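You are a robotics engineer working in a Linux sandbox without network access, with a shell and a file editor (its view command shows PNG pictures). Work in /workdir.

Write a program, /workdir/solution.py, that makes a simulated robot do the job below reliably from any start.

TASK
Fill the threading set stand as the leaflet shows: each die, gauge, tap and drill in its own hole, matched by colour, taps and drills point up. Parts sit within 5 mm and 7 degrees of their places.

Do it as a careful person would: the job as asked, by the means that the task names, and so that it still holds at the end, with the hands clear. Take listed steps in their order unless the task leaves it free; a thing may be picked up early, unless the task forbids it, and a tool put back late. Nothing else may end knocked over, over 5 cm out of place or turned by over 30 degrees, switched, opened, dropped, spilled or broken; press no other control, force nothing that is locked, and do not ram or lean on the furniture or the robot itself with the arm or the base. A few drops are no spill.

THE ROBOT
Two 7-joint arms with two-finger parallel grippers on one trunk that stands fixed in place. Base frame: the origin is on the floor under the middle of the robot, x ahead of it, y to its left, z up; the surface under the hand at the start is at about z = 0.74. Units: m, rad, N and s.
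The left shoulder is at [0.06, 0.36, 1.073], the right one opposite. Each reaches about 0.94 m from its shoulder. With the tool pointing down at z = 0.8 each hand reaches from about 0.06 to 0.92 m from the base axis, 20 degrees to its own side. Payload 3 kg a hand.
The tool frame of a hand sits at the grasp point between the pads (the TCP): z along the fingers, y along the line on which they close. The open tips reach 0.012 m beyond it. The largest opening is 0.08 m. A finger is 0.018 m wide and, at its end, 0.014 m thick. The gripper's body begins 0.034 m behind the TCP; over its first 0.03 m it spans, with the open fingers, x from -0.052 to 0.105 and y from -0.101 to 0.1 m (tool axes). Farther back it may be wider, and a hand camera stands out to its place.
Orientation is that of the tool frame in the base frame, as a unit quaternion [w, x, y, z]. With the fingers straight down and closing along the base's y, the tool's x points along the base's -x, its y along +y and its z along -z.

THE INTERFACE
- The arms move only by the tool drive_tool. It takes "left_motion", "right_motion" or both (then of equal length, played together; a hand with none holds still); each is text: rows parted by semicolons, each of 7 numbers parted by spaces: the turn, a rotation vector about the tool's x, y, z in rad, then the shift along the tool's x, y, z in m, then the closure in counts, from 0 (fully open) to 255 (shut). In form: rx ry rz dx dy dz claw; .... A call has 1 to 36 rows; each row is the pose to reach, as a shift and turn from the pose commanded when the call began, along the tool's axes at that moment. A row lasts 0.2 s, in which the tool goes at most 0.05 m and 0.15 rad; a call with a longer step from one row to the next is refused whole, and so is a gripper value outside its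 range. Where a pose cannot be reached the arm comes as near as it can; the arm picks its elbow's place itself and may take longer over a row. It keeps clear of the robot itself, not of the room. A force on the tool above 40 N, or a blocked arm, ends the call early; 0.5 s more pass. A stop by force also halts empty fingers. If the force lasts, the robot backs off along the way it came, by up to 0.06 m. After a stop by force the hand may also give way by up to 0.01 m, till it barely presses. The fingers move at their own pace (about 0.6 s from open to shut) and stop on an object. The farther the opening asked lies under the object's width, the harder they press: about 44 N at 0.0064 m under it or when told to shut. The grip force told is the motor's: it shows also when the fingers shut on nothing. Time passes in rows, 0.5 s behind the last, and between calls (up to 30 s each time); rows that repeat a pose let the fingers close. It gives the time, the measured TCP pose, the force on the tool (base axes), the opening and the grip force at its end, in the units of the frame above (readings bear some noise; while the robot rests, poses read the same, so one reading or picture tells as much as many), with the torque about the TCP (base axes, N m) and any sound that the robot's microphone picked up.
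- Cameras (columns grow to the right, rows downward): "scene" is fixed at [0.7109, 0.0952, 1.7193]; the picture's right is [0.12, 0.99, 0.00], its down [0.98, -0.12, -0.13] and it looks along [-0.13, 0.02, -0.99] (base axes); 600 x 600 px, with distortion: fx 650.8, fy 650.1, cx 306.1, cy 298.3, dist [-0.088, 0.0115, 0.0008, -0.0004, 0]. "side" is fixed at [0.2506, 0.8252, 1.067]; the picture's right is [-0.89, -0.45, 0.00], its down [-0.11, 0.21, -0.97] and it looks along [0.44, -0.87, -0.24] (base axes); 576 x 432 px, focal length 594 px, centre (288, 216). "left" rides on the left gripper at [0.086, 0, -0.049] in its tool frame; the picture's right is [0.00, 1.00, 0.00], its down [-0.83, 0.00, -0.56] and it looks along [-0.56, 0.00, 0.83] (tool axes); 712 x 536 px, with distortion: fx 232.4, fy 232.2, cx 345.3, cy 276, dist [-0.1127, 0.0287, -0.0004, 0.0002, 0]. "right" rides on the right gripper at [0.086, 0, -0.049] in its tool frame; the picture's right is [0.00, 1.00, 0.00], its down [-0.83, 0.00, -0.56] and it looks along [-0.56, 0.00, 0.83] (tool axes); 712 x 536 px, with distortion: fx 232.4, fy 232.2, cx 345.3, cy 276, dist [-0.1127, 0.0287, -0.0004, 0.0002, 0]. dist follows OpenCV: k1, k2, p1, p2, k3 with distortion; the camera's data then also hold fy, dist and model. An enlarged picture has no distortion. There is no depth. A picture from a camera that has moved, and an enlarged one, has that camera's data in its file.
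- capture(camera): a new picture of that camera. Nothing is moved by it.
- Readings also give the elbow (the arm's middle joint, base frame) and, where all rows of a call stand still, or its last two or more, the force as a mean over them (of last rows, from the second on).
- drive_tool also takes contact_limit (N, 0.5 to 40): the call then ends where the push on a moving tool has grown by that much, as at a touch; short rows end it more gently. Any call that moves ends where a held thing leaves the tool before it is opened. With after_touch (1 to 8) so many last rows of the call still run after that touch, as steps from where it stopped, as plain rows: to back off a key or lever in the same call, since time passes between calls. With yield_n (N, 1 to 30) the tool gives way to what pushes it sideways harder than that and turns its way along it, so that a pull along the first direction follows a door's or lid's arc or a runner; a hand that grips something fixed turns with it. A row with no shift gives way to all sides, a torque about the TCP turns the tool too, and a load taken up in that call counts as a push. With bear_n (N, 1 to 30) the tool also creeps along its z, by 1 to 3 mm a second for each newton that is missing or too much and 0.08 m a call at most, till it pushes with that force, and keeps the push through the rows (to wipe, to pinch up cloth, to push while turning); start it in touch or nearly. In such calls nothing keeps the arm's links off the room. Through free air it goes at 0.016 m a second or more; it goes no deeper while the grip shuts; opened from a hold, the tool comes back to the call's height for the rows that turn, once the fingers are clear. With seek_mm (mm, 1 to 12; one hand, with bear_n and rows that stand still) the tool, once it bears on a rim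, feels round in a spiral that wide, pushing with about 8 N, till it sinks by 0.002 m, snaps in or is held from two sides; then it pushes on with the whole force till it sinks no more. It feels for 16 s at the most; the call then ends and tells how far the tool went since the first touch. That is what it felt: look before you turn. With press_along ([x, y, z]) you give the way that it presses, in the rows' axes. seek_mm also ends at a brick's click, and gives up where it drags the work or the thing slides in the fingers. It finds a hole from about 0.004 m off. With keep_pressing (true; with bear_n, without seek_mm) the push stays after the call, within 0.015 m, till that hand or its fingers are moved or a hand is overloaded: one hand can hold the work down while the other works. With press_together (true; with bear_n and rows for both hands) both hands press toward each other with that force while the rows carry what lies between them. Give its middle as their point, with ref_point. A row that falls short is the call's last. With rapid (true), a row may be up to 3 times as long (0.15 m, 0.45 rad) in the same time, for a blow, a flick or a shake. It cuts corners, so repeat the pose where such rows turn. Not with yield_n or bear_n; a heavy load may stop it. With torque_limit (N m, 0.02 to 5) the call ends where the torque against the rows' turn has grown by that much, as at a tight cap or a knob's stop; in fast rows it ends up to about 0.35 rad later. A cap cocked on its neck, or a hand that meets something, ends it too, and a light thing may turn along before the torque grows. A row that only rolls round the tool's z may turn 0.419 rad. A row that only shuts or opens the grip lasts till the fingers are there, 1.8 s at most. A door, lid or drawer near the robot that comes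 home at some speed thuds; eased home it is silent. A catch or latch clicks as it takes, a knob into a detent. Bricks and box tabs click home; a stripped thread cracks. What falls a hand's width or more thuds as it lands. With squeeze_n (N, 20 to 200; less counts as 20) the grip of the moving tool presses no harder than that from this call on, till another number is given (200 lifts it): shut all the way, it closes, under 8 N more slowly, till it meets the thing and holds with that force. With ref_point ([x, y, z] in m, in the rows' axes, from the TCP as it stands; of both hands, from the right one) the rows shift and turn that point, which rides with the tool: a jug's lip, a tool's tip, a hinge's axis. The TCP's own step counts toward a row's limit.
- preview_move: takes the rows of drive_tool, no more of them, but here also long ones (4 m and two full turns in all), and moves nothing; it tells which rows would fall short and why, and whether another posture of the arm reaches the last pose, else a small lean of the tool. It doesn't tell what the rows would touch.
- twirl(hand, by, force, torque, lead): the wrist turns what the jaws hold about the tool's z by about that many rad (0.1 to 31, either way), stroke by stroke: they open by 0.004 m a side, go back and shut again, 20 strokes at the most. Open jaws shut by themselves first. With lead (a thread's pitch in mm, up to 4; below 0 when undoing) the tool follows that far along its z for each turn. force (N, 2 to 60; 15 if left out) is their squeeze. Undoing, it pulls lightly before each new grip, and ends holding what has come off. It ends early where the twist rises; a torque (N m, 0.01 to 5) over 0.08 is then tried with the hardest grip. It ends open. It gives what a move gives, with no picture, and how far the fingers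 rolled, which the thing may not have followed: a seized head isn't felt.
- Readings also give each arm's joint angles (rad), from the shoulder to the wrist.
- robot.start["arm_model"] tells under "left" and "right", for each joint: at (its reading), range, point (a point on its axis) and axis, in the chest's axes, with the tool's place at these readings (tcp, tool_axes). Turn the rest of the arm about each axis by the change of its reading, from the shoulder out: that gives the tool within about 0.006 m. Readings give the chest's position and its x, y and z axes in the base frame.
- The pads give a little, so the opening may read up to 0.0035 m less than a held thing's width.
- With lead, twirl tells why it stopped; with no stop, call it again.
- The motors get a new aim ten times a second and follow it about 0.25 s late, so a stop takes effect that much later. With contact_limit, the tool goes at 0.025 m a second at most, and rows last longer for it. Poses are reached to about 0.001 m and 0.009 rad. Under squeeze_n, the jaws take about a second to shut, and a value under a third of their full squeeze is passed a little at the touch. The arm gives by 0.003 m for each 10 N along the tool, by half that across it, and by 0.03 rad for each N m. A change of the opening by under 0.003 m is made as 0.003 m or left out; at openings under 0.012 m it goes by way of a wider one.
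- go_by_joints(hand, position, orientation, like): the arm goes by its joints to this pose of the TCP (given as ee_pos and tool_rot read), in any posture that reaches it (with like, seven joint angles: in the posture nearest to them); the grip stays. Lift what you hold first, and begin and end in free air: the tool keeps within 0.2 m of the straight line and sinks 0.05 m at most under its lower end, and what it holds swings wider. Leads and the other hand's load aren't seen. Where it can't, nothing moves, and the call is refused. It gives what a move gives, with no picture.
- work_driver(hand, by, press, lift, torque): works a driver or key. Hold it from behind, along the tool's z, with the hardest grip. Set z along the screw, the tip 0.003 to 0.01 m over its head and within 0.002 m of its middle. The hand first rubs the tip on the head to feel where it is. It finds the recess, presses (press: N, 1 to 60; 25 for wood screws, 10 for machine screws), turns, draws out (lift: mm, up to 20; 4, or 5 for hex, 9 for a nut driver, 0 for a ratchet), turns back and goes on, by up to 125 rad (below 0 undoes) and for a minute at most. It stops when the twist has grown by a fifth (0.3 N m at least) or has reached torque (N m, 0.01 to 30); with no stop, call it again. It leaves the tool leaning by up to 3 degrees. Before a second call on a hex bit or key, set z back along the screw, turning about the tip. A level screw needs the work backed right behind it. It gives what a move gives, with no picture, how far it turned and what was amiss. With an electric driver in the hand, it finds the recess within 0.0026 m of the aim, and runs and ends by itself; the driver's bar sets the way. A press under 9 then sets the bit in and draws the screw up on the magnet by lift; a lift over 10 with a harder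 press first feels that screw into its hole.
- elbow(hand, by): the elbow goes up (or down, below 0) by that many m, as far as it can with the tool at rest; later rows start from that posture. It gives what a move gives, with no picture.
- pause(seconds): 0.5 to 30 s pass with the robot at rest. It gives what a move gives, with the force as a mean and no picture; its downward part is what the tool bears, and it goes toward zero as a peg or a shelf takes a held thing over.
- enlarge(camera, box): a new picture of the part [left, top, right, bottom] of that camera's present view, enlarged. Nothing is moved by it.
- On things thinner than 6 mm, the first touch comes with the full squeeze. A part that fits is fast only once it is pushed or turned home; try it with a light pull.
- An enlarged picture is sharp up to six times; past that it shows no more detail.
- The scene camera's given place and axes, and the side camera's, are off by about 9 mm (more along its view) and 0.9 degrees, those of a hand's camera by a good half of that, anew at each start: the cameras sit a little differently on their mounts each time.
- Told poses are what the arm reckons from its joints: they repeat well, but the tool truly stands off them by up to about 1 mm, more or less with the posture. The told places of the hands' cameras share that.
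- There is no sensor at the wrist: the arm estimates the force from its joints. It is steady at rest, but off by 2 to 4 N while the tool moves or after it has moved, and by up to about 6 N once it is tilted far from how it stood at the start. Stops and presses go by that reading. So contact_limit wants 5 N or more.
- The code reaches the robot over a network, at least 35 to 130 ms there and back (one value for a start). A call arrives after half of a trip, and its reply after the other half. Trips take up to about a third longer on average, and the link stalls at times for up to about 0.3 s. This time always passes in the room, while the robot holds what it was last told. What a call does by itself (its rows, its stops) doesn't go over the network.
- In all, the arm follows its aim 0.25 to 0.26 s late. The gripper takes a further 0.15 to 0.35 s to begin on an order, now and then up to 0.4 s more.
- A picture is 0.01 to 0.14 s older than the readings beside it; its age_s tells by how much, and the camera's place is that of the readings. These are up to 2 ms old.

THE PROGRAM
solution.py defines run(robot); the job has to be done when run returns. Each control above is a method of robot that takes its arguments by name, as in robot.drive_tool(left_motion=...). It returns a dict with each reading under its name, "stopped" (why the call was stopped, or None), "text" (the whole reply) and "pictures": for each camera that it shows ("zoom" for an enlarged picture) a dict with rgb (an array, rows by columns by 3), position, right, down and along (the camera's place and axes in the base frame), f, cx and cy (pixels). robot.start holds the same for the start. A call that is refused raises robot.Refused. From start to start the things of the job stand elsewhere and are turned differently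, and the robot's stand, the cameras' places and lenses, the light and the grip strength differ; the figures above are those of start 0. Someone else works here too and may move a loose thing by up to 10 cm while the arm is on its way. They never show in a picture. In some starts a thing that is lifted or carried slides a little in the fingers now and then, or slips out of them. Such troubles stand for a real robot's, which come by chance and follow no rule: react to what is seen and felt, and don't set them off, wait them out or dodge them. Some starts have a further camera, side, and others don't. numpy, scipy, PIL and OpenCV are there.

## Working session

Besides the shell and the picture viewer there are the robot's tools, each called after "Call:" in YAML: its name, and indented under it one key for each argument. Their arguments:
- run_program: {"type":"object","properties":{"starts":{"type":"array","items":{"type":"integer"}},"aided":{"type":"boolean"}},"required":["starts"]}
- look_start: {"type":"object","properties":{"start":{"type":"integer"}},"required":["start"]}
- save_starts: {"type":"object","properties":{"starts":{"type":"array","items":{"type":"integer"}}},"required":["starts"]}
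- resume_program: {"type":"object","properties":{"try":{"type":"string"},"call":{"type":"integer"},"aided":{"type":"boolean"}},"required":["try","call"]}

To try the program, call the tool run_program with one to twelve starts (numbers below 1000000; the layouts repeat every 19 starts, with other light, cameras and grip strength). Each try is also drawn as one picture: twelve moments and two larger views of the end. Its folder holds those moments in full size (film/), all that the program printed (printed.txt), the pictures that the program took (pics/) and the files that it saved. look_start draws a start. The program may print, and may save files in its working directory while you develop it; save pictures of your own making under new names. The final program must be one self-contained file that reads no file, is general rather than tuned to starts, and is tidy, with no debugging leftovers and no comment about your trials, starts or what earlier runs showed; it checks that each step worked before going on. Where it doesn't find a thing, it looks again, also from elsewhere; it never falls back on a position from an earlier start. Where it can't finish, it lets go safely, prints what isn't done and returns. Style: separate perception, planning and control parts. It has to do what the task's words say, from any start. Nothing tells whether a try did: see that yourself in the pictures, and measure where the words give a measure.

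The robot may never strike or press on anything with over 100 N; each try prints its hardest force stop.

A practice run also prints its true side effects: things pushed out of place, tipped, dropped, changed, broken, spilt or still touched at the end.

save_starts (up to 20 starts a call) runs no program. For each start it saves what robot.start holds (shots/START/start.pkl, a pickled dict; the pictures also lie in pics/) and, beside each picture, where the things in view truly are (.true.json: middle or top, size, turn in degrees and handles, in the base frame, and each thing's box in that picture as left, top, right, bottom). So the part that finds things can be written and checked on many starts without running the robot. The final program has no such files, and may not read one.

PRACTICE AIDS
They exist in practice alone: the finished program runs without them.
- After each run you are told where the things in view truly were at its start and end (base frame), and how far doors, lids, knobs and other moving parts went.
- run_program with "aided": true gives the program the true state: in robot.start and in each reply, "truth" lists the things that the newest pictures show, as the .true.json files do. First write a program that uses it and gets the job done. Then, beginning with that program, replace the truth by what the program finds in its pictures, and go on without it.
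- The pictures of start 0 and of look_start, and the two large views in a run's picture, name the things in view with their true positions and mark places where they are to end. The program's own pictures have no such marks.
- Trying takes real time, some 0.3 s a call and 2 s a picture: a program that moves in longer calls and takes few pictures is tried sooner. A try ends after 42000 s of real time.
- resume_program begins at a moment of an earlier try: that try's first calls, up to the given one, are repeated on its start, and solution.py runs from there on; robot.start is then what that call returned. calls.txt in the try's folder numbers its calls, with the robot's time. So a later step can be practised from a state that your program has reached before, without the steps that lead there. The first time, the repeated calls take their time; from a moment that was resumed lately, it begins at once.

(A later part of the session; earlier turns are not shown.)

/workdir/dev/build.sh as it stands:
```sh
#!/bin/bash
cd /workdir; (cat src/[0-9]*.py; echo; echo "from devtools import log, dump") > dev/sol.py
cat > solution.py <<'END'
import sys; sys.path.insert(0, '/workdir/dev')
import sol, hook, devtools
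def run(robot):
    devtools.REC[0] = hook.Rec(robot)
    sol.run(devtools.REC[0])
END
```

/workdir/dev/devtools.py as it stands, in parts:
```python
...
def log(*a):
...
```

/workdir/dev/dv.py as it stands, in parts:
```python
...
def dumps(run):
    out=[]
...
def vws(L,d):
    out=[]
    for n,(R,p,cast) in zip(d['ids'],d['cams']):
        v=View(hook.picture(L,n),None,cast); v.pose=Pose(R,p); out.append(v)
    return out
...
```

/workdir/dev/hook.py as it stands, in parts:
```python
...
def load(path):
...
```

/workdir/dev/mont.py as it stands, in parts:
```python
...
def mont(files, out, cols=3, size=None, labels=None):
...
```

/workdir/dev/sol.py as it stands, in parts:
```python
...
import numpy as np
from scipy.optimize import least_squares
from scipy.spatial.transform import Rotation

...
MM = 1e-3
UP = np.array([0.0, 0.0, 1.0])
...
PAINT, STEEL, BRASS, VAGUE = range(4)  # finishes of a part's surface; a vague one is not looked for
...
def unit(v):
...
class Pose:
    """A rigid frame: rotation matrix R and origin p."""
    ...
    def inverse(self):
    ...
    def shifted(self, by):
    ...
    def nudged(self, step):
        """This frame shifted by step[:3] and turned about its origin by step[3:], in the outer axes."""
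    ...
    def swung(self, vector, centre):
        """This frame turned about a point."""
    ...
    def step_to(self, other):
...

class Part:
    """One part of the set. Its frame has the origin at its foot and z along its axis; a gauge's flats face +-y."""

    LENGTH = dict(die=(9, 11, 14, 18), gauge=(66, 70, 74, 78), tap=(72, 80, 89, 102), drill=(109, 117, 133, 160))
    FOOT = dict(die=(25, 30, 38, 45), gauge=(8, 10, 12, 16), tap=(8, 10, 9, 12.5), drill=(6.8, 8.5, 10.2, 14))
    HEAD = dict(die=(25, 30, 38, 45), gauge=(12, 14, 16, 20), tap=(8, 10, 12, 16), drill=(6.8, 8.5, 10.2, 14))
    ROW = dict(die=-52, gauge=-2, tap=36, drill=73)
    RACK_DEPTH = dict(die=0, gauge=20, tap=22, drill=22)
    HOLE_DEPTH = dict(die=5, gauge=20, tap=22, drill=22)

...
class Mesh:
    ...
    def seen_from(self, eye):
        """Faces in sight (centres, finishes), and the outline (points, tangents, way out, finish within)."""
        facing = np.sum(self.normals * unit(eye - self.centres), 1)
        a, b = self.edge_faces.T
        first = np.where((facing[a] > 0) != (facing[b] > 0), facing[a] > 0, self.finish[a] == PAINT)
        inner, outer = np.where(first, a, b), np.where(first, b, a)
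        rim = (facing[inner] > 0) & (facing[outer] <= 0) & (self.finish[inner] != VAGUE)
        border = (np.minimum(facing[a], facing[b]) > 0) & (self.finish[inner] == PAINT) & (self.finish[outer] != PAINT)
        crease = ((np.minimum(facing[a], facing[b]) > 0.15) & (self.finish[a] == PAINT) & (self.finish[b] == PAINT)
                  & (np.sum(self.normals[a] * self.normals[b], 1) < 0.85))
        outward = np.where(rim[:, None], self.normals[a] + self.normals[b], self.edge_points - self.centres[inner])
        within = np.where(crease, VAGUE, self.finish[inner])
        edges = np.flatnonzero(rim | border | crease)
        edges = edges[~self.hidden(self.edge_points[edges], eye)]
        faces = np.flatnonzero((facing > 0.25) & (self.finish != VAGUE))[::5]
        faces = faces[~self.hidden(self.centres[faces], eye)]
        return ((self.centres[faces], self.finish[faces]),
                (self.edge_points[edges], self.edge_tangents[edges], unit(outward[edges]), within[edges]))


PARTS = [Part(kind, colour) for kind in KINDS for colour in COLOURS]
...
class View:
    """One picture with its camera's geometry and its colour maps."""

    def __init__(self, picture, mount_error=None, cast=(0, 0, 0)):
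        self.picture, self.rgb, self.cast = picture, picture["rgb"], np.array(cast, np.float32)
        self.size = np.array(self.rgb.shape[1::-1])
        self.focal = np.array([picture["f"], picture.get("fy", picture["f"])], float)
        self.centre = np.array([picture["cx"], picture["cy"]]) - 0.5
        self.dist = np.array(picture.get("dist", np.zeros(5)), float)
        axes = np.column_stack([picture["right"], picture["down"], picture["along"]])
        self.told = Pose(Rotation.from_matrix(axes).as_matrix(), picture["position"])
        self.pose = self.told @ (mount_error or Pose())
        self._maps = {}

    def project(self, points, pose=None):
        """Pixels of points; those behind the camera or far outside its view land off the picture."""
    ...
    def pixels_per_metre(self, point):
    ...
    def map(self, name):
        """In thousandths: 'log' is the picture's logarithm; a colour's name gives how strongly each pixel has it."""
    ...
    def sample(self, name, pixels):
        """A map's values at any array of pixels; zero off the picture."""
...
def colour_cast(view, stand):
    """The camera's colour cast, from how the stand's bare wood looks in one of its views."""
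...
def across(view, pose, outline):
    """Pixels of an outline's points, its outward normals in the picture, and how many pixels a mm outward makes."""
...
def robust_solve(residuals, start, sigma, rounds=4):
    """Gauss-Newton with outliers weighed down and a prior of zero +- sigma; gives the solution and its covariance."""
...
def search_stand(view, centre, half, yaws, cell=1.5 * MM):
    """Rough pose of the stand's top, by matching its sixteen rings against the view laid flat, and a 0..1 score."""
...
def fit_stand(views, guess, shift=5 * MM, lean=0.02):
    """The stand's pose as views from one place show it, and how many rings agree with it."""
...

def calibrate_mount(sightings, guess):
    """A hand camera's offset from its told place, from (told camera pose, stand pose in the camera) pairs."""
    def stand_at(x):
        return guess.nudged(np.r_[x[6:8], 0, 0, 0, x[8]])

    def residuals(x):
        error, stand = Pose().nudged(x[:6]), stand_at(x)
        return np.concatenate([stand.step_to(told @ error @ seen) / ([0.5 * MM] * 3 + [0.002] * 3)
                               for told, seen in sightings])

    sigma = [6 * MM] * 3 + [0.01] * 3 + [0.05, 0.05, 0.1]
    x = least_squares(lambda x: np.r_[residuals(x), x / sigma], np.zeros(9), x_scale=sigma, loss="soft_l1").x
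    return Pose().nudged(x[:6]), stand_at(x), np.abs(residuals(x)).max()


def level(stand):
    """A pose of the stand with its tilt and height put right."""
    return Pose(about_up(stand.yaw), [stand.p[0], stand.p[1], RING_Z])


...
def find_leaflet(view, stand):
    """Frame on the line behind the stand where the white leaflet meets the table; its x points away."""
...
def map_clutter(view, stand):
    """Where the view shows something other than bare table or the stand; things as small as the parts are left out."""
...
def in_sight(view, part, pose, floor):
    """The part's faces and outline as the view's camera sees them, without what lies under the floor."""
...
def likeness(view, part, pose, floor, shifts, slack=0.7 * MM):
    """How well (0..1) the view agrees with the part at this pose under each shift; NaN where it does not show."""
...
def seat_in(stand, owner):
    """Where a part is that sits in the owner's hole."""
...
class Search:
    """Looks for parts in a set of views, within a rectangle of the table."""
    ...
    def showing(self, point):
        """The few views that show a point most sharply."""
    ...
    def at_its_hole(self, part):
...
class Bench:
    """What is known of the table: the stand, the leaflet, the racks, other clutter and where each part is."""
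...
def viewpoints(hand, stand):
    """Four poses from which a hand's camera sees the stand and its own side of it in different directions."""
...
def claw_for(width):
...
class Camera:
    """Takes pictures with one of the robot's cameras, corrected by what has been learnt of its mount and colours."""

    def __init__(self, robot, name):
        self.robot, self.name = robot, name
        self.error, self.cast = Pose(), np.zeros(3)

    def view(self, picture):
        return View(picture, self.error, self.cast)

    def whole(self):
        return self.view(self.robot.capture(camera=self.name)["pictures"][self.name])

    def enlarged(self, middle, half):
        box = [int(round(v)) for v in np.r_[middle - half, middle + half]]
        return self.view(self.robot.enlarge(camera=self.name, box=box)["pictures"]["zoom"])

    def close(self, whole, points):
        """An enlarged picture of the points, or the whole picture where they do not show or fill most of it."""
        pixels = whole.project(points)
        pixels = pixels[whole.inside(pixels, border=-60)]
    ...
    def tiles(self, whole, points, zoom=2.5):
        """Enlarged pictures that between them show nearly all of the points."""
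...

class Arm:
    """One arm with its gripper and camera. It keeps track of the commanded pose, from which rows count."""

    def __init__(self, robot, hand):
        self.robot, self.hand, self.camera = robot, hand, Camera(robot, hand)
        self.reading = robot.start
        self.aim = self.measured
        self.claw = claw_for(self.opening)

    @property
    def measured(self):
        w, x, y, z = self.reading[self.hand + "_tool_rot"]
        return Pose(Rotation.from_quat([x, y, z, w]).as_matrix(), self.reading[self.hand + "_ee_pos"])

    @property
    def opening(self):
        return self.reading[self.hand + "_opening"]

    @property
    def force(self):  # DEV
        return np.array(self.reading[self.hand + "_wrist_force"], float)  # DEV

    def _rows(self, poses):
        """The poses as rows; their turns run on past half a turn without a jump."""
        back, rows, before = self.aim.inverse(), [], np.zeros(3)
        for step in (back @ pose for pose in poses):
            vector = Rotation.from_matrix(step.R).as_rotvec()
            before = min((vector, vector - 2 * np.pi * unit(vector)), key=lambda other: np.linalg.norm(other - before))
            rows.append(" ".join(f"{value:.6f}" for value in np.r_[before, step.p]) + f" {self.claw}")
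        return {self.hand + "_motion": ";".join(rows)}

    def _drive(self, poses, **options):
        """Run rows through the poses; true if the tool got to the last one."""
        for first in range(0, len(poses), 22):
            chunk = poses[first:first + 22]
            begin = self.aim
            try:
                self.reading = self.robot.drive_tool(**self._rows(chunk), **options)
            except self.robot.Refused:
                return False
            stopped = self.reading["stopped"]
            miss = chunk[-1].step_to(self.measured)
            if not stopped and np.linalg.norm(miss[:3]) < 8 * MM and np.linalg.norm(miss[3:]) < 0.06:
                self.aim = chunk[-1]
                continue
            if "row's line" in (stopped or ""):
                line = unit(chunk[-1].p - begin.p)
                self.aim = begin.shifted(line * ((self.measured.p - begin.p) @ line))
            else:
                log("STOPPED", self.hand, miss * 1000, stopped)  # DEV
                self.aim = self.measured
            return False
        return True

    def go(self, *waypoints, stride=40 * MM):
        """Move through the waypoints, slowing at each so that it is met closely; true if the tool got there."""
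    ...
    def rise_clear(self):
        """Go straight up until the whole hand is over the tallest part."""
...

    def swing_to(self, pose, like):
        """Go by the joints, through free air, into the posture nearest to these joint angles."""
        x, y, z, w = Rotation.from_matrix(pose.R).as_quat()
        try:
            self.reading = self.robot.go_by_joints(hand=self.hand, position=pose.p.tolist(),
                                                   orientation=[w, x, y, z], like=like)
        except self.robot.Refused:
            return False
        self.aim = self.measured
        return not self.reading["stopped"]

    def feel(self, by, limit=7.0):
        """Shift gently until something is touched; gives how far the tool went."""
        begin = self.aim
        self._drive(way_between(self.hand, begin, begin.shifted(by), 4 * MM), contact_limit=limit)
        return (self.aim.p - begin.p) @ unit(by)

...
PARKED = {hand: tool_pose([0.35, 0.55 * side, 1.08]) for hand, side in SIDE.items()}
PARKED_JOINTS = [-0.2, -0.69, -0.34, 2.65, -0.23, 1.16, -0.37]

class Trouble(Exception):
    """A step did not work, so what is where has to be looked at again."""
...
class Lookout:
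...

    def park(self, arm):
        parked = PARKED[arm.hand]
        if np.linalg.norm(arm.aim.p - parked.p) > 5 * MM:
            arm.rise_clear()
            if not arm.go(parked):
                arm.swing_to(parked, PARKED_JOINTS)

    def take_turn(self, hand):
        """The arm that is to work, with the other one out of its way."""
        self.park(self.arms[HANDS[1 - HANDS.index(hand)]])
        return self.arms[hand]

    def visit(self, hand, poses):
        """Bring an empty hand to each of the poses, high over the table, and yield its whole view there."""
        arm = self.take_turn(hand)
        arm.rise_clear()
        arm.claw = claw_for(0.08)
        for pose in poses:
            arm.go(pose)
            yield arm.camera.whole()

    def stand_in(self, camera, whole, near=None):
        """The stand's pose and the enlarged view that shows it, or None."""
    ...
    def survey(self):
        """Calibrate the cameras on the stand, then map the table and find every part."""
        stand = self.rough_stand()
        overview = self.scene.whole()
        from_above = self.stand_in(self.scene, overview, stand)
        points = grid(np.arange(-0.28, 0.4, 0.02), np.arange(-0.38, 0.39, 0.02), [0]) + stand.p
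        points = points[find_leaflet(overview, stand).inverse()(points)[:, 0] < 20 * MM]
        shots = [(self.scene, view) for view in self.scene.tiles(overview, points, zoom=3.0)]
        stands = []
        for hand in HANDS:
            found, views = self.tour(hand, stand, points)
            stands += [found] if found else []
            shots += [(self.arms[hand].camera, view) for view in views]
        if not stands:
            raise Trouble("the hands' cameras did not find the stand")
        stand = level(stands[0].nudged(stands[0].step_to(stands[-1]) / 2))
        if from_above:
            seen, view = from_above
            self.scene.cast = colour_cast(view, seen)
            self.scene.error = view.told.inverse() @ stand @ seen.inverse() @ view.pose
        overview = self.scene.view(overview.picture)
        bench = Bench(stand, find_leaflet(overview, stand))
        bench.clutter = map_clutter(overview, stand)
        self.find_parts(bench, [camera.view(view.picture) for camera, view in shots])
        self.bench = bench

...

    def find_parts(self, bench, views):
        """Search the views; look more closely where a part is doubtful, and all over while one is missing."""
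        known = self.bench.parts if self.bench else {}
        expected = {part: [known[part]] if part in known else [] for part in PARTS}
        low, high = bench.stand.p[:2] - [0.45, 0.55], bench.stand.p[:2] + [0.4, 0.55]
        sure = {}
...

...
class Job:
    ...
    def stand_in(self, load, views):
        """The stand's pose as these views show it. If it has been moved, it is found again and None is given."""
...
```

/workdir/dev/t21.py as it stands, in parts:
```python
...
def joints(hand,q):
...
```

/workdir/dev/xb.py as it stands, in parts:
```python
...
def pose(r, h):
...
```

```bash
cd /workdir && cp -r src src_c4 && python3 - <<'E'
import re
def sub(path, old, new):
    s=open(path).read(); assert s.count(old)==1,(path,old,s.count(old)); open(path,'w').write(s.replace(old,new))
M,V,P,L,C,T=[f'/workdir/src/{n}.py' for n in ('1_model','2_views','3_parts','4_plan','5_control','6_task')]
sub(M,'''class Part:
''','''def joint_twists(model, chest, angles):
    """For each joint of an arm: the shift and turn, at the base's origin, that one rad of it gives the hand."""
    frame, twists = chest, []
    for point, axis, at, angle in zip(model["point"], model["axis"], model["at"], angles):
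        twists.append(np.r_[np.cross(frame(point), frame.R @ axis), frame.R @ axis])
        frame = frame @ Pose().swung(np.multiply(axis, angle - at), np.array(point))
    return np.array(twists)


class Calibration:
    """How a camera truly sits: the shift and turn of its mount, and how far each joint is off its reading."""

    SPREAD = np.array([6 * MM] * 3 + [0.01] * 3 + [0.0035] * 7)

    def __init__(self, mount=(0,) * 6, joints=(0,) * 7):
        self.mount, self.joints = np.array(mount, float), np.array(joints, float)

    def plus(self, step):
        return Calibration(self.mount + step[:6], self.joints + step[6:])

    def arm_error(self, twists):
        """What takes a told pose of the hand to the true one."""
        return Pose().nudged(self.joints @ twists)

    def camera_pose(self, told, twists):
        return self.arm_error(twists) @ told @ Pose().nudged(self.mount)


class Part:
''')
sub(M,'''        within = np.where(crease, VAGUE, self.finish[inner])
''','''        glancing = (np.abs(self.normals[inner, 2]) > 0.9) & (facing[inner] < 0.3)  # such a face looks grey
        within = np.where(crease | glancing, VAGUE, self.finish[inner])
''')
sub(V,'''    def __init__(self, picture, mount_error=None, cast=(0, 0, 0)):
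        self.picture, self.rgb, self.cast = picture, picture["rgb"], np.array(cast, np.float32)
''','''    def __init__(self, picture, twists, calibration, cast):
        self.picture, self.rgb, self.twists, self.cast = picture, picture["rgb"], twists, np.array(cast, np.float32)
''')
sub(V,'''        self.pose = self.told @ (mount_error or Pose())
''','''        self.pose = calibration.camera_pose(self.told, twists)
''')
s=open(V).read(); a=s.index('def calibrate_mount'); b=s.index('def level(')
open(V,'w').write(s[:a]+'''def calibrate(sightings, calibrations, guess):
    """Better calibrations of both hands' cameras, the stand's pose, and the worst miss that remains.
    Each hand has a list of sightings: a view, and the stand's pose in that view's camera frame."""
    def unpack(x):
        return (guess.nudged(np.r_[x[:2], 0, 0, 0, x[2]]),
                {hand: calibrations[hand].plus(step) for hand, step in zip(HANDS, x[3:].reshape(2, -1))})

    def misses(x):
        stand, tried = unpack(x)
        return np.array([stand.step_to(tried[hand].camera_pose(view.told, view.twists) @ seen)
                         for hand in HANDS for view, seen in sightings[hand]])

    sigma, noise = np.r_[0.05, 0.05, 0.1, np.tile(Calibration.SPREAD, 2)], [0.25 * MM] * 3 + [0.001] * 3
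    x, _ = robust_solve(lambda x: (misses(x) / noise).ravel(), np.zeros(len(sigma)), sigma, rounds=25)
    return *unpack(x), np.abs(misses(x)[:, :3]).max()


'''+s[b:])
sub(M,'from scipy.optimize import least_squares\n','')

sub(C,'''    def __init__(self, robot, name):
        self.robot, self.name = robot, name
        self.error, self.cast = Pose(), np.zeros(3)

    def view(self, picture):
        return View(picture, self.error, self.cast)

    def whole(self):
        return self.view(self.robot.capture(camera=self.name)["pictures"][self.name])

    def enlarged(self, middle, half):
        box = [int(round(v)) for v in np.r_[middle - half, middle + half]]
        return self.view(self.robot.enlarge(camera=self.name, box=box)["pictures"]["zoom"])
''','''    def __init__(self, robot, name):
        self.robot, self.name = robot, name
        self.twists, self.calibration, self.cast = np.zeros((7, 6)), Calibration(), np.zeros(3)

    def anew(self, view):
        """An earlier view with today's corrections."""
        return View(view.picture, view.twists, self.calibration, self.cast)

    def whole(self):
        picture = self.robot.capture(camera=self.name)["pictures"][self.name]
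        return View(picture, self.twists, self.calibration, self.cast)

    def enlarged(self, middle, half):
        box = [int(round(v)) for v in np.r_[middle - half, middle + half]]
        picture = self.robot.enlarge(camera=self.name, box=box)["pictures"]["zoom"]
        return View(picture, self.twists, self.calibration, self.cast)
''')
s=open(C).read(); a=s.index('class Arm:'); b=s.index('    def _rows(')
s=s[:a]+'''class Arm:
    """One arm with its gripper and camera. It keeps track of the commanded pose, from which rows count.
    Its poses are true ones, as far as the camera's calibration knows the errors of the joints."""

    def __init__(self, robot, hand):
        self.robot, self.hand, self.camera = robot, hand, Camera(robot, hand)
        self._note(robot.start)
        self._told_aim = self._told
        self.claw = claw_for(self.opening)

    def _note(self, reading):
        w, x, y, z = reading[self.hand + "_tool_rot"]
        self._told = Pose(Rotation.from_quat([x, y, z, w]).as_matrix(), reading[self.hand + "_ee_pos"])
        self.opening, self.joints = reading[self.hand + "_opening"], reading[self.hand + "_joint angles"]
        chest = Pose(np.transpose(reading["chest axes"]), reading["chest position"])
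        self.camera.twists = joint_twists(self.robot.start["arm_model"][self.hand], chest, self.joints)
        self.force = np.array(reading[self.hand + "_wrist_force"], float)  # DEV
        return reading["stopped"] if reading is not self.robot.start else None

    @property
    def _error(self):
        return self.camera.calibration.arm_error(self.camera.twists)

    @property
    def measured(self):
        return self._error @ self._told

    @property
    def aim(self):
        return self._error @ self._told_aim

'''+s[b:]
a=s.index('    def _drive('); b=s.index('    def go(')
s=s[:a]+'''    def _drive(self, poses, **options):
        """Run rows through the poses; true if the tool got to the last one."""
        for first in range(0, len(poses), 22):
            chunk = poses[first:first + 22]
            begin, end = self._told_aim, self._error.inverse() @ chunk[-1]
            try:
                reply = self.robot.drive_tool(**self._rows(chunk), **options)
            except self.robot.Refused:
                return False
            self._note(reply)
            miss = end.step_to(self._told)
            if not reply["stopped"] and np.linalg.norm(miss[:3]) < 8 * MM and np.linalg.norm(miss[3:]) < 0.06:
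                self._told_aim = end
                continue
            if "row's line" in (reply["stopped"] or ""):
                line = unit(end.p - begin.p)
                self._told_aim = begin.shifted(line * ((self._told.p - begin.p) @ line))
            else:
                log("STOPPED", self.hand, miss * 1000, reply["stopped"])  # DEV
                self._told_aim = self._told
            return False
        return True

'''+s[b:]
s=s.replace('''        return reading["stopped"] if reading is not self.robot.start else None
''','')
a=s.index('    def swing_to('); b=s.index('    def feel(')
s=s[:a]+'''    def swing_to(self, pose, like):
        """Go by the joints, through free air, into the posture nearest to these joint angles."""
        x, y, z, w = Rotation.from_matrix(pose.R).as_quat()
        try:
            self._note(self.robot.go_by_joints(hand=self.hand, position=pose.p.tolist(), orientation=[w, x, y, z],
                                               like=like))
        except self.robot.Refused:
            return
        self._told_aim = self._told

'''+s[b:]
s=s.replace("An earlier view with today's corrections.","An earlier view under the present corrections.")
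open(C,'w').write(s)
E
cd dev && python3 - <<'E'
import hook
L=hook.load('/workdir/runs/011_start5')
seen=set()
for name,kw,r in L:
    if name not in seen: seen.add(name); print(name,[k for k in r if not k.startswith(('left','right'))])
E
grep -n "blue gauge\|TROUBLE" ../runs/013_start1/dev.txt | cut -c1-120 | head -50
```

```text
start ['stopped', 'text', 'time_s', 'chest position', 'chest axes', 'arm_model']
drive_tool ['stopped', 'text', 'time_s', 'chest position', 'chest axes', 'pictures']
25:[202 212s] TROUBLE yellow die it is not seen where it was put
45:[431 429s] TROUBLE yellow die the fingers did not get hold of it
61:[569 544s] TROUBLE blue die it is not seen where it was put
75:[692 648s] TROUBLE red die it is not seen where it was put
89:[815 752s] TROUBLE red die it is not seen where it was put
119:[978 913s] TROUBLE red gauge the arm was stopped on its way
134:[1095 1023s] TROUBLE red gauge it is not seen where it was put
143:[1200 1115s] leg blue gauge right 0.7 tilt -10 
150:[1227 1142s] sunk blue gauge 1.0 [ 0.7 -1.7  3.8]
154:[1241 1154s] sunk blue gauge 1.1 [ 0.6 -0.5  3.1]
158:[1255 1165s] sunk blue gauge 1.3 [-0.2 -0.5  3.5]
162:[1269 1178s] sunk blue gauge 0.9 [ 0.1 -0.4  3.8]
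166:[1283 1191s] sunk blue gauge 1.6 [ 0.3 -1.4  2.6]
170:[1297 1203s] sunk blue gauge 1.5 [-0.1 -1.4  3.2]
174:[1311 1215s] sunk blue gauge 1.0 [-0.1 -2.6  2.6]
178:[1325 1229s] sunk blue gauge 1.2 [ 0.8 -0.6  2.7]
182:[1339 1242s] sunk blue gauge 1.0 [ 0.7 -1.1  1.9]
187:[1359 1261s] sunk blue gauge 1.5 [ 0.3 -1.3  1.9]
191:[1373 1273s] sunk blue gauge 0.9 [-0.3 -1.8  3.2]
195:[1387 1283s] sunk blue gauge 1.2 [-1.1 -2.8  5.2]
199:[1401 1296s] sunk blue gauge 1.3 [-0.3 -1.9  3.2]
203:[1415 1308s] sunk blue gauge 0.4 [-0.2 -1.2  2.6]
207:[1429 1320s] sunk blue gauge 0.9 [ 0.7 -0.4  2.7]
211:[1443 1332s] sunk blue gauge 0.6 [ 0.4 -2.   3.8]
215:[1457 1343s] sunk blue gauge 0.9 [-1.  -2.3  2.5]
219:[1471 1355s] sunk blue gauge 0.8 [ 0.1 -1.3  2.6]
220:[1474 1360s] TROUBLE blue gauge it did not go into the hole
225:[1558 1441s]   at blue gauge [ 671.02 -228.17  776.85] [-0.99 -0.08 -0.08] 0.0
228:[1561 1444s] leg blue gauge right 6.5 tilt 45 
230:[1569 1453s] leg blue gauge left 5.0 tilt 45 
232:[1574 1458s] leg blue gauge left 5.0 tilt 45 
234:[1578 1460s] leg blue gauge left 5.0 tilt 45 
241:[1606 1484s] sunk blue gauge 18.6 [-0.1 -0.4  1.1]
```

```bash
cd /workdir/dev && sed -n 92,122p ../runs/013_start1/dev.txt | cut -c1-150; python3 - <<'E'
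import hook
L=hook.load('/workdir/runs/013_start1')
for n in (912,916):
    print(n,L[n][0],str(L[n][1])[:900]); r=L[n][2]; print([l for l in r['text'].split('\n') if not l.startswith('left')])
E
```

```text
[889 812s] found 0.63 0.62 0.59 0.58 0.98 0.87 0.91 0.86 0.72 0.71 0.75 0.70 0.82 0.81 0.74 0.83
[899 828s] found 0.63 0.62 0.63 0.71* 0.98 0.87 0.91 0.86 0.72 0.71 0.75 0.70 0.82 0.81 0.74 0.83
[899 828s]   at yellow die [728.28  46.89 766.38] [ 0. -0.  1.] 0.766
[899 829s] NO WAY blue die
[899 829s] NO WAY red die
[901 838s] leg red gauge right 1.3 tilt 10 
[905 842s] hover 0.95 [ -0.88   0.39   0.09  -1.41   0.62 -55.36]
[910 846s] grasp 0.0161 0.99 [-2.66  0.27  1.49 -2.71 22.96 -6.1 ]
[915 854s] high 0.98 [-0.28 -0.02  0.29 -0.08 -3.25 -3.05]
[916 855s] STOPPED right [-1.23 -1.94 10.59 -4.11 -2.09  2.25] None
[921 862s] high 0.99 [ 0.17  0.1  -0.47  1.89  5.47 -2.31]
[925 864s]   off [ -0.47   0.77 -11.49] lean [14.32 15.53] 0.99 16 [-0.02  0.16  4.26]
[929 867s]   off [ 0.42 -0.14 -7.28] lean [2.37 0.96] 0.99 16 [-0.15 -0.18  4.82]
[933 871s]   off [ 0.1  -0.52 -2.82] lean [ 1.02 -1.21] 0.99 16 [ 0.12  0.14 -2.61]
[935 873s] sunk red gauge 1.1 [ 1.1 -1.2  1.8]
[939 876s]   off [ -0.28  -0.53 -11.88] lean [ 2.67 -2.57] 0.99 16 [ 0.08 -0.02 -0.45]
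[943 881s]   off [ 0.66  0.34 -7.18] lean [ 0.69 -5.96] 0.99 16 [ 0.02  0.09 -3.7 ]
[947 884s]   off [-0.07 -0.32 -3.47] lean [ 3.97 -4.01] 0.99 16 [-0.14 -0.03  3.75]
[949 887s] sunk red gauge 0.2 [ 0.6 -1.1  2. ]
[953 890s]   off [ -0.01   0.3  -10.54] lean [ 2.63 -4.9 ] 0.99 16 [ 0.05 -0.01 -1.78]
[957 893s]   off [ 0.11  0.23 -7.3 ] lean [ 3.29 -4.25] 0.99 16 [ 0.13 -0.01  0.48]
[961 896s]   off [-0.12  0.61 -3.81] lean [ 3.44 -3.4 ] 0.99 16 [-0.06 -0.01  1.13]
[963 898s] sunk red gauge 0.1 [ 0.4 -0.9  1.9]
[967 901s]   off [ -0.43  -0.24 -10.68] lean [ 2.   -4.23] 0.99 16 [ 0.    0.06 -1.33]
[971 904s]   off [-0.45 -0.37 -7.29] lean [ 1.17 -4.82] 0.99 16 [ 0.03  0.13 -1.2 ]
[975 907s]   off [ 0.68 -0.08 -3.57] lean [-0.15 -6.49] 0.99 16 [-0.08 -0.05 -1.81]
[977 911s] sunk red gauge 19.9 [ 0.6 -3.   2.7]
[978 913s] TROUBLE red gauge the arm was stopped on its way
[1021 939s] mount left [ 3.87 -4.68 -3.    3.13 -6.57  0.79] 4.0 [629.55  14.56 776.6 ] 2.8912
[1052 959s] mount right [ 0.56 -5.75 -5.31 -1.19  5.7   2.56] 0.4 [631.33  14.37 776.6 ] 2.9035
[1052 973s] found 0.63 0.63* 0.57 0.54 0.98 0.87 0.87 0.83 0.63 0.68 0.75 0.65 0.83 0.71 0.72 0.81
912 drive_tool {'right_motion': '0.000000 0.000000 0.000000 0.003555 -0.000081 -0.020754 255;0.000000 0.000000 0.000000 0.004230 -0.000096 -0.024696 255;-0.020715 -0.001258 0.118048 -0.007972 -0.015004 -0.026729 255;-0.041226 -0.002574 0.236131 -0.020175 -0.029913 -0.028761 255;-0.061531 -0.003936 0.354250 -0.032378 -0.044822 -0.030794 255;-0.081624 -0.005332 0.472404 -0.044581 -0.059730 -0.032826 255;-0.101501 -0.006750 0.590594 -0.056784 -0.074639 -0.034859 255;-0.121158 -0.008176 0.708821 -0.068987 -0.089547 -0.036891 255;-0.140590 -0.009598 0.827086 -0.081190 -0.104456 -0.038924 255;-0.159793 -0.011003 0.945388 -0.093393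 -0.119364 -0.040956 255;-0.178762 -0.012376 1.063728 -0.105596 -0.134273 -0.042989 255;-0.197491 -0.013703 1.182108 -0.117799 -0.149181 -0.045021 255;-0.212162 -0.014708 1.276075 -0.127482 -0.161012 -0.046634 255;-0.215976 -0.014969 1.300526 -0.130002 -0.164090 -0.047053 255;-0.215
['time_s: 867.1', 'right_ee_pos: [0.603, 0.0235, 0.8507]', 'right_tool_rot: [-0.059, -0.644, 0.761, -0.05]', 'right_wrist_force: [0.6, -1.4, 0.7]', 'right_wrist_torque: [0.22, -0.01, -0.08]', 'right_opening: 0.0161', 'right_gripper_force: 23.5', 'right_joint angles: [2.859, -1.628, -1.531, 1.546, -1.651, 1.761, -0.145]', 'right_elbow: [0.3861, -0.3689, 1.058]', "right joints allow a turn about the tool's z of: [0.0, 0.0]", 'chest position: [-0.0, -0.0002, 1.0731]', 'chest axes: [[1.0, 0.0, 0.0], [0.0, 1.0, 0.0], [0.0, 0.0, 1.0]]']
916 drive_tool {'right_motion': '0.000000 0.000000 0.000000 -0.001204 -0.000021 0.007909 255;0.000000 0.000000 0.000000 -0.001807 -0.000032 0.011863 255;0.000000 0.000000 0.000000 -0.001807 -0.000032 0.011863 255'}
['time_s: 868.5', 'right_ee_pos: [0.6025, 0.0237, 0.8503]', 'right_tool_rot: [-0.059, -0.644, 0.761, -0.05]', 'right_wrist_force: [0.8, -1.1, 0.9]', 'right_wrist_torque: [0.2, -0.03, -0.12]', 'right_opening: 0.0161', 'right_gripper_force: 23.1', 'right_joint angles: [2.859, -1.628, -1.531, 1.548, -1.651, 1.761, -0.145]', 'right_elbow: [0.3861, -0.3689, 1.058]', 'right hand out of reach, approached as far as the arm can: row 1 (row 1: joint 1 at its end (1 is at the shoulder); short by 0.008 m and 0.0 rad)', "right joints allow a turn about the tool's z of: [2.094, -3.491]", 'chest position: [-0.0, -0.0002, 1.0731]', 'chest axes: [[1.0, 0.0, 0.0], [0.0, 1.0, 0.0], [0.0, 0.0, 1.0]]']
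```

```bash
cd /workdir && cat > dev/ed.py <<'E'
M,V,P,L,C,T=[f'/workdir/src/{n}.py' for n in ('1_model','2_views','3_parts','4_plan','5_control','6_task')]
def sub(path, old, new):
    s=open(path).read(); assert s.count(old)==1,(path,old,s.count(old)); open(path,'w').write(s.replace(old,new))
def between(path, a, b, new):
    s=open(path).read(); assert s.count(a)==1,(path,a,s.count(a)); i=s.index(a); j=s.index(b,i+1) if b else len(s); open(path,'w').write(s[:i]+new+s[j:])
E
cd dev && python3 - <<'E'
from ed import *
sub(T,'PARKED_JOINTS = [-0.2, -0.69, -0.34, 2.65, -0.23, 1.16, -0.37]','PARKED_JOINTS = [-0.58, -0.65, 0.0, 2.65, 0.0, 1.13, -0.58]  # with the elbow straight up')
between(T,'    def park(self, arm):','    def visit(','''    def park(self, arm):
        """Bring an empty hand to its side, and its elbow, which strays as the arm works, back up."""
        parked = PARKED[arm.hand]
        if np.linalg.norm(arm.aim.p - parked.p) > 10 * MM:
            arm.rise_clear()
            if not arm.go(parked) or abs(arm.joints[2]) > 0.15:
                arm.swing_to(parked, PARKED_JOINTS)

    def take_turn(self, hand):
        """The arm that is to work, in a good posture, with the other one out of its way."""
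        for arm in self.arms.values():
            if arm.hand != hand or abs(arm.joints[2]) > 0.8:
                self.park(arm)
        return self.arms[hand]

''')
between(T,'        stands = []\n','    def find_parts(','''        sightings = {}
        for hand, arm in self.arms.items():
            sightings[hand], views = self.tour(hand, stand, points)
            shots += [(arm.camera, view) for view in views]
        stand = self.calibrate_hands(sightings, stand)
        if from_above:
            seen, view = from_above
            self.scene.cast = colour_cast(view, seen)
            self.scene.calibration = Calibration(Pose().step_to(view.told.inverse() @ stand @ seen.inverse() @ view.pose))
        overview = self.scene.anew(overview)
        bench = Bench(stand, find_leaflet(overview, stand))
        bench.clutter = map_clutter(overview, stand)
        self.find_parts(bench, [camera.anew(view) for camera, view in shots])
        self.bench = bench

    def tour(self, hand, stand, points):
        """Look at the stand and the points from several sides; gives sightings of the stand, and all views."""
        camera, sightings, views = self.arms[hand].camera, [], []
        for whole in self.visit(hand, viewpoints(hand, stand)):
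            found = self.stand_in(camera, whole, stand)
            if found:
                pose, view = found
                sightings.append((view, view.pose.inverse() @ pose))
                camera.cast = colour_cast(view, pose)
            views += camera.tiles(whole, points[np.linalg.norm(points - whole.pose.p, axis=1) < 0.48])
        return sightings, views

    def calibrate_hands(self, sightings, guess):
        """Correct both hands and their cameras so that their sightings agree; gives the stand's pose."""
        if min(len(seen) for seen in sightings.values()) < 2:
            raise Trouble("a hand's camera did not find the stand")
        stand, better, miss = calibrate(sightings, {hand: self.arms[hand].camera.calibration for hand in HANDS}, guess)
        for hand in HANDS: log("mount", hand, len(sightings[hand]), better[hand].mount * 1000, better[hand].joints * 1000, round(miss * 1000, 2), stand.p * 1000, round(stand.yaw, 4))  # DEV
        if miss > 3 * MM:
            raise Trouble("the stand did not stay in one place")
        for hand, arm in self.arms.items():
            arm.camera.calibration = better[hand]
        return stand

''')
E
cat > replay.py <<'E'
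"""Rebuild the views of a recorded survey."""
import hook,re
from sol import *
np.set_printoptions(precision=2, suppress=True, linewidth=200)
def twists_at(L,n,hand):
    if hand not in HANDS: return np.zeros((7,6))
    r=next(L[k][2] for k in range(n,-1,-1) if hand+'_joint angles' in L[k][2])
    return joint_twists(L[0][2]['arm_model'][hand],Pose(np.transpose(r['chest axes']),r['chest position']),r[hand+'_joint angles'])
def view(L,n,cal=None,cast=(0,0,0)):
    return View(hook.picture(L,n),twists_at(L,n,L[n][1]['camera']),cal or Calibration(),cast)
def survey_ends(run):
    return sorted({int(m[1]) for m in (re.match(r'\[(\d+) .*mount right',l) for l in open(f'/workdir/runs/{run}/dev.txt')) if m})
def survey(L,end):
    caps=[n for n in range(end,max(end-110,0),-1) if L[n][0]=='capture'][:9][::-1]
    sc=caps[0]; assert L[sc][1]['camera']=='scene',caps
    whole=view(L,sc); rough,_=search_stand(whole,(.65,0),(.3,.4),np.radians(np.arange(0,360,2)))
    sv=view(L,sc+1); ss,_=fit_stand([sv],rough,shift=.02); St=level(ss)
    S={h:[] for h in HANDS}; cast={'scene':colour_cast(sv,ss)}
    for n in caps[1:]:
        h=L[n][1]['camera']; w=view(L,n); v=view(L,n+1)
        rough,_=search_stand(w,St.p[:2],(.05,.05),St.yaw+np.radians(np.arange(-5,5.1,1)))
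        p,rings=fit_stand([v],rough,shift=.02)
        if rings>=7: S[h].append((v,v.pose.inverse()@p)); cast[h]=colour_cast(v,p)
    St,cal,miss=calibrate(S,{h:Calibration() for h in HANDS},St)
    cal['scene']=Calibration(Pose().step_to(sv.told.inverse()@St@ss.inverse()@sv.pose))
    V=[view(L,n,cal[L[n][1]['camera']],cast[L[n][1]['camera']]) for n in range(sc,end+1) if L[n][0]=='enlarge' and L[n-1][0]!='capture']
    return St,V,cal,miss,find_leaflet(view(L,sc,cal['scene'],cast['scene']),St)
E
cat > t22.py <<'E'
import sys,time
from replay import *
run=sys.argv[1]; L=hook.load('/workdir/runs/'+run); ends=survey_ends(run); print(ends)
for k in map(int,sys.argv[2:]):
    St,V,cal,miss,leaf=survey(L,ends[k])
    print(ends[k],len(V),'miss',round(miss*1000,2),St.p*1000,round(St.yaw,4),cal['left'].mount*1000,cal['left'].joints*1000)
    S=Search(V,St.p[:2]-[.45,.55],St.p[:2]+[.4,.55],St,leaf); out=[S.at_its_hole(p) for p in PARTS]
    print('  score',' '.join('%.2f%s'%(s.score,' *'[s.hole_of is p]) for p,s in zip(PARTS,out)))
    print('  lean ',' '.join('%4.1f '%np.degrees(s.pose.lean) for s in out))
    print('  off  ',' '.join('%4.1f '%(1000*np.linalg.norm(s.pose.p-seat_in(St,p).pose.p)) for p,s in zip(PARTS,out)))
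E
bash build.sh; time python3 t22.py 013_start1 0 1 3 5 7 8 9 10 11
```

```text
[74, 276, 504, 645, 768, 889, 1052, 1170, 1548, 2059, 2235, 2508]
74 43 miss 0.36 [631.19  14.41 776.6 ] 2.9059 [ 0.96 -5.47 -2.06  1.71 -0.22 -4.41] [-1.02  2.05 -1.26 -2.5   6.76  0.43  0.25]
  score 0.31  0.38  0.28  0.25  0.37  0.21  0.22  0.23  0.51  0.13  0.16  0.19  0.41  0.15  0.19  0.13 
  lean  10.2  12.3   7.5   5.8   4.2   2.3   2.3   2.3   1.5   2.1   2.1   2.1   3.4   2.1   2.1   2.1 
  off    4.9   5.2   3.8   4.9   1.0   1.0   1.2   1.2   4.6   1.0   1.0   1.0   4.9   1.0   1.2   1.2 
276 43 miss 0.27 [631.16  14.41 776.6 ] 2.905 [ 0.93 -5.19 -2.25  1.72 -0.93 -3.61] [-1.26  2.52 -1.34 -2.4   6.96  0.35  0.17]
  score 0.55  0.40  0.36  0.46  0.32  0.23  0.23  0.24  0.40  0.18  0.16  0.17  0.29  0.16  0.21  0.14 
  lean  13.5  11.9   8.5   6.8   4.4   2.3   2.3   2.3   3.3   2.1   2.1   2.1   2.1   2.1   2.1   2.1 
  off    2.4   5.2   4.9   5.1   1.7   1.0   1.7   1.0   1.7   1.2   1.0   1.2   1.2   1.2   1.2   1.2 
645 45 miss 0.26 [631.12  14.34 776.6 ] 2.9041 [ 1.22 -5.2  -2.19  1.66 -1.39 -2.98] [-1.29  1.99 -1.43 -2.84  7.12  1.09  0.09]
  score 0.52  0.52  0.37  0.66* 0.29  0.24  0.24  0.25  0.43  0.18  0.15  0.18  0.29  0.14  0.22  0.16 
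  lean  13.1   8.8   9.8   0.8   2.3   2.3   2.3   2.3   4.4   2.1   2.1   2.1   2.1   2.1   2.1   2.1 
  off    2.6   2.7   5.1   0.6   1.2   1.2   1.5   1.2   0.8   1.2   1.0   1.0   0.8   1.0   1.0   1.0 
889 43 miss 0.23 [631.19  14.58 776.6 ] 2.9045 [ 0.92 -5.27 -2.14  1.77 -0.99 -3.12] [-1.74  2.25 -0.75 -2.28  7.25  0.02 -0.01]
  score 0.65  0.57  0.59  0.46  0.35  0.24  0.24  0.24  0.43  0.15  0.17  0.18  0.28  0.15  0.21  0.15 
  lean   3.9  13.7  11.5   7.0   2.3   2.3   2.3   2.3   4.1   2.1   2.1   2.1   2.1   2.1   2.1   2.1 
  off    1.3   5.2   5.4   5.0   2.2   1.0   1.5   1.2   1.2   1.0   1.0   1.0   1.0   1.0   1.2   1.0 
1170 44 miss 0.45 [630.97  14.28 776.6 ] 2.903 [ 1.29 -5.24 -2.12  2.04 -1.44 -3.16] [-0.46  2.27 -1.39 -2.47  6.86  0.35  0.13]
  score 0.62  0.52  0.56  0.46  0.28  0.21  0.88* 0.29  0.39  0.13  0.15  0.16  0.29  0.15  0.24  0.14 
  lean   1.4   8.6   8.0   7.1   2.3   2.3   1.0   2.3   3.8   2.1   2.1   2.1   2.1   2.1   2.1   2.1 
  off    3.6   4.3   4.5   5.3   1.2   1.0   1.5   1.2   1.3   1.0   1.0   0.6   1.1   1.2   1.2   1.0 
1548 43 miss 0.35 [631.    14.38 776.6 ] 2.9028 [ 1.29 -5.12 -1.73  1.91 -1.41 -2.97] [-0.63  2.34 -0.58 -2.08  6.63  0.27  0.1 ]
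  score 0.62  0.56  0.56  0.55  0.33  0.21  0.88* 0.24  0.39  0.15  0.15  0.17  0.32  0.15  0.25  0.13 
  lean  13.4   8.8   8.4   7.3   2.5   2.3   0.9   2.3   3.1   2.1   2.1   2.1   1.6   2.1   2.1   2.1 
  off    2.6   4.3   4.5   5.4   1.6   1.0   1.4   1.2   4.2   1.2   1.0   1.2   2.2   1.2   1.2   1.0 
2059 45 miss 0.28 [631.27  13.54 776.6 ] 2.9055 [ 0.38 -5.12 -1.98  1.93  0.8  -5.34] [-1.11  2.88  0.27 -3.1   6.86  0.29  0.43]
  score 0.57  0.53  0.59  0.56  0.97* 0.80* 0.89* 0.94* 0.66* 0.63* 0.72* 0.73* 0.75* 0.73* 0.70* 0.75*
  lean  14.4   9.0  11.0   7.7   1.7   1.9   0.9   2.6   0.8   0.8   0.2   0.5   0.3   0.4   0.3   0.2 
  off    2.4   4.5   5.3   5.0   2.1   2.3   1.5   2.7   0.6   0.8   0.5   0.5   0.5   0.5   0.8   0.4 
2235 44 miss 0.61 [631.09  14.12 776.6 ] 2.9053 [ 0.62 -5.38 -1.66  1.69  0.28 -5.02] [-1.65  2.35  0.37 -1.59  6.45  0.13  0.41]
  score 0.52  0.55  0.58  0.57  0.97* 0.82* 0.89* 0.95* 0.66* 0.63* 0.67* 0.71* 0.75* 0.74* 0.69* 0.74*
  lean  12.8   9.4  12.5   7.7   1.9   2.0   0.9   2.6   1.9   1.3   0.2   0.4   0.3   0.3   0.4   0.3 
  off    2.6   4.4   5.6   5.3   2.1   2.4   1.4   2.8   1.2   0.8   0.8   0.5   0.8   0.5   0.7   0.6 
2508 43 miss 0.29 [631.32  14.2  776.6 ] 2.9059 [ 0.39 -5.23 -2.05  1.78  0.52 -5.57] [-1.24  2.25 -0.81 -2.79  7.04  0.08  0.38]
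  score 0.61  0.55  0.58  0.56  0.96* 0.81* 0.89* 0.94* 0.66* 0.65* 0.69* 0.72* 0.72* 0.75* 0.72* 0.74*
  lean  13.9   8.9  10.8   7.5   1.7   1.9   0.9   2.7   2.1   0.4   0.1   0.3   2.6   0.3   0.3   0.9 
  off    2.5   4.6   5.4   5.3   2.0   2.2   1.5   2.8   1.4   0.8   0.6   0.4   0.8   0.5   0.8   0.9 
real	0m42.893s
user	0m43.499s
sys	0m0.564s
```

```bash
cd /workdir/dev && sed -i 's/v=View(hook.picture(L,n),None,cast)/v=View(hook.picture(L,n),np.zeros((7,6)),Calibration(),cast)/' dv.py && cat mont.py && cat > t23.py <<'E'
import sys,time
from replay import *
from dv import draw
from mont import mont
run=sys.argv[1]; L=hook.load('/workdir/runs/'+run); ends=survey_ends(run)
St,V,cal,miss,leaf=survey(L,ends[int(sys.argv[2])])
S=Search(V,St.p[:2]-[.45,.55],St.p[:2]+[.4,.55],St,leaf); ims=[];labs=[]
for p in PARTS[:4:2]:
    seat=seat_in(St,p); vs=S.showing(seat.pose(UP*p.paint_height))
    for v in vs[:6]:
        c=v.project(seat.pose(UP*p.length/2)); h=int(v.pixels_per_metre(seat.pose.p)*(p.foot_radius+9*MM))
        k=300/(2*h); A=np.array([[k,0,150-k*c[0]],[0,k,150-k*c[1]]])
        img=cv2.warpAffine(v.rgb[:,:,::-1].copy(),A,(300,300),flags=cv2.INTER_CUBIC)
        f,o=in_sight(v,p,seat.pose,seat.floor); px,n,_=across(v,seat.pose,o)
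        for q,kind in zip(px*k+A[:,2],o[3]): cv2.circle(img,tuple(np.int32(q*16)),16,(255,0,255) if kind==PAINT else (255,255,0),-1,cv2.LINE_AA,4)
        ims.append(img); labs.append('%.2f %.1fpx'%(likeness(v,p,seat.pose,seat.floor,np.zeros((1,3)))[0],v.pixels_per_metre(seat.pose.p)/1000))
mont(ims,'/workdir/v/a.png',4,None,labs)
E
python3 t23.py 013_start1 11
```

```text
import sys, cv2, numpy as np
def mont(files, out, cols=3, size=None, labels=None):
    ims=[cv2.imread(f) if isinstance(f,str) else f for f in files]
    H=max(i.shape[0] for i in ims); W=max(i.shape[1] for i in ims)
    if size: 
        k=size/W; ims=[cv2.resize(i,None,fx=k,fy=k,interpolation=cv2.INTER_AREA) for i in ims]
        H=max(i.shape[0] for i in ims); W=max(i.shape[1] for i in ims)
    rows=(len(ims)+cols-1)//cols
    o=np.zeros((rows*H,cols*W,3),np.uint8)
    for k,i in enumerate(ims):
        y,x=k//cols*H,k%cols*W
        o[y:y+i.shape[0],x:x+i.shape[1]]=i
        lab = labels[k] if labels else (files[k].split('/')[-1][:-4] if isinstance(files[k],str) else str(k))
        cv2.putText(o,lab,(x+4,y+16),0,0.5,(255,0,255),1)
    cv2.imwrite(out,o)
if __name__=='__main__':
    mont(sys.argv[4:],sys.argv[1],int(sys.argv[2]),int(sys.argv[3]) or None)
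```

View /workdir/v/a.png

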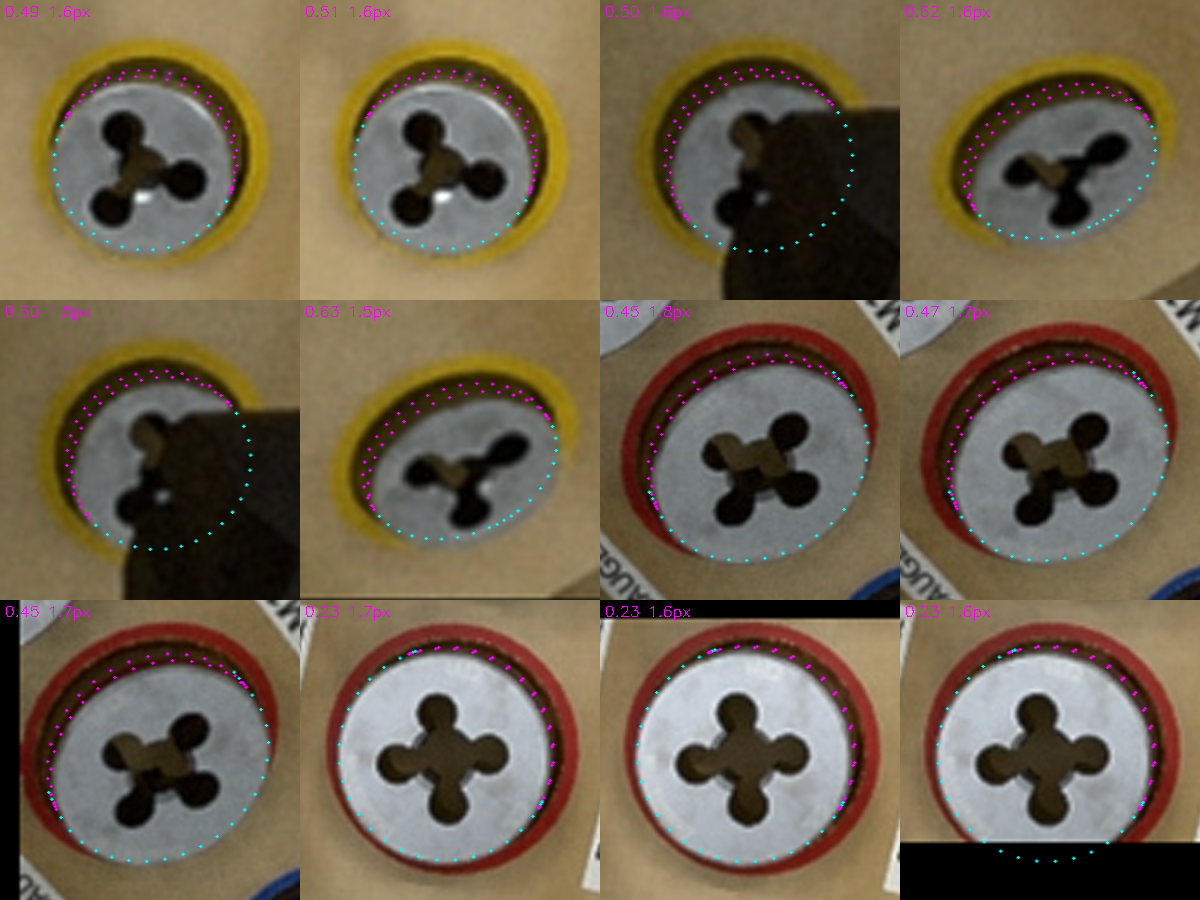

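```bash
cd /workdir/dev && cat t12.py | head -40; cat > t24.py <<'E'
import sys,time,dv
from replay import *
from mont import mont
ims=[];labs=[]
for run in ('013_start1','012_start5','009_start1'):
    L=hook.load('/workdir/runs/'+run); k=0
    for d in dv.dumps(run):
        if 'die' in d['part'] and (d['tag']!='work' or (k:=k+1)%4==0):
            try: v=dv.vws(L,d)[-1]
            except Exception as e: continue
            p=dv.BY[d['part']]; pose=Pose(*d['pose'])
            a=np.radians(np.arange(0,360,10)); c=np.c_[np.cos(a),np.sin(a),0*a]
            lg=v.sample('log',v.project(pose(c*.82*p.foot_radius+UP*p.length)))
            print(run[:3],d['n'],d['tag'],p.name,np.percentile(lg[:,1],[10,50,90]),np.median(lg-lg[:,1:2],0)[[0,2]],'pic median',round(float(np.median(v.map('log')[...,1]))/1000,2))
    del L
E
python3 t24.py | awk 'NR%2==0' | head -40
```

```text
from t5 import *
for s in map(int,sys.argv[1:]):
    V=views(s,[k for k in range(28) if k not in (0,4,7,10,13,16,19,22,25)]); St=Pose(*calib(s)['stand']); t=time.time()
    v=views(s,[0])[0]; F=find_leaflet(v,St)
    S=Search(V,St.p[:2]-[0.35,0.45],St.p[:2]+[0.3,0.45],St,F); out=[]
    found=S.find({p:[] for p in PARTS})
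    for p in PARTS:
        P,fl=tpose(s,p); f=found.get(p)
        if f is None: out.append(p.name+' none'); continue
        e=P.step_to(f.pose)
        out.append('%.2f'%f.score+(' %s %s %s'%(p.name,e[:3]*1000,f.pose.axis) if np.linalg.norm(e[:3])>0.002 else '')+('(%d)'%np.degrees(wrap(e[5],np.pi/3)) if p.kind=='gauge' else ''))
    print(s,round(time.time()-t,1),' '.join(out),F.p[0].round(3),flush=True)
013 158 work green die [4.13 4.25 4.39] [-0.01 -0.04] pic median 4.34
013 174 look yellow die [4.6  4.73 4.81] [-0.03 -0.01] pic median 4.28
013 190 work yellow die [4.28 4.51 4.68] [-0.03 -0.02] pic median 4.63
013 420 look yellow die [4.69 4.79 4.92] [-0.02 -0.02] pic median 4.89
013 545 look blue die [4.79 4.82 4.85] [-0.03 -0.01] pic median 4.15
013 563 work blue die [4.27 4.45 4.6 ] [-0.02 -0.04] pic median 4.43
013 668 look red die [4.51 4.66 4.83] [-0.03 -0.01] pic median 4.23
013 692 placed red die [4.58 4.67 4.76] [-0.03 -0.01] pic median 4.54
013 803 work red die [4.58 4.68 4.82] [-0.   -0.03] pic median 4.67Traceback (most recent call last):
  File "/workdir/dev/t24.py", line 7, in <module>
    for d in dv.dumps(run):
             ~~~~~~~~^^^^^
  File "/workdir/dev/dv.py", line 9, in dumps
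    with open(f'/workdir/runs/{run}/dump.pkl','rb') as f:
         ~~~~^^^^^^^^^^^^^^^^^^^^^^^^^^^^^^^^^^^^^^
FileNotFoundError: [Errno 2] No such file or directory: '/workdir/runs/012_start5/dump.pkl'
```

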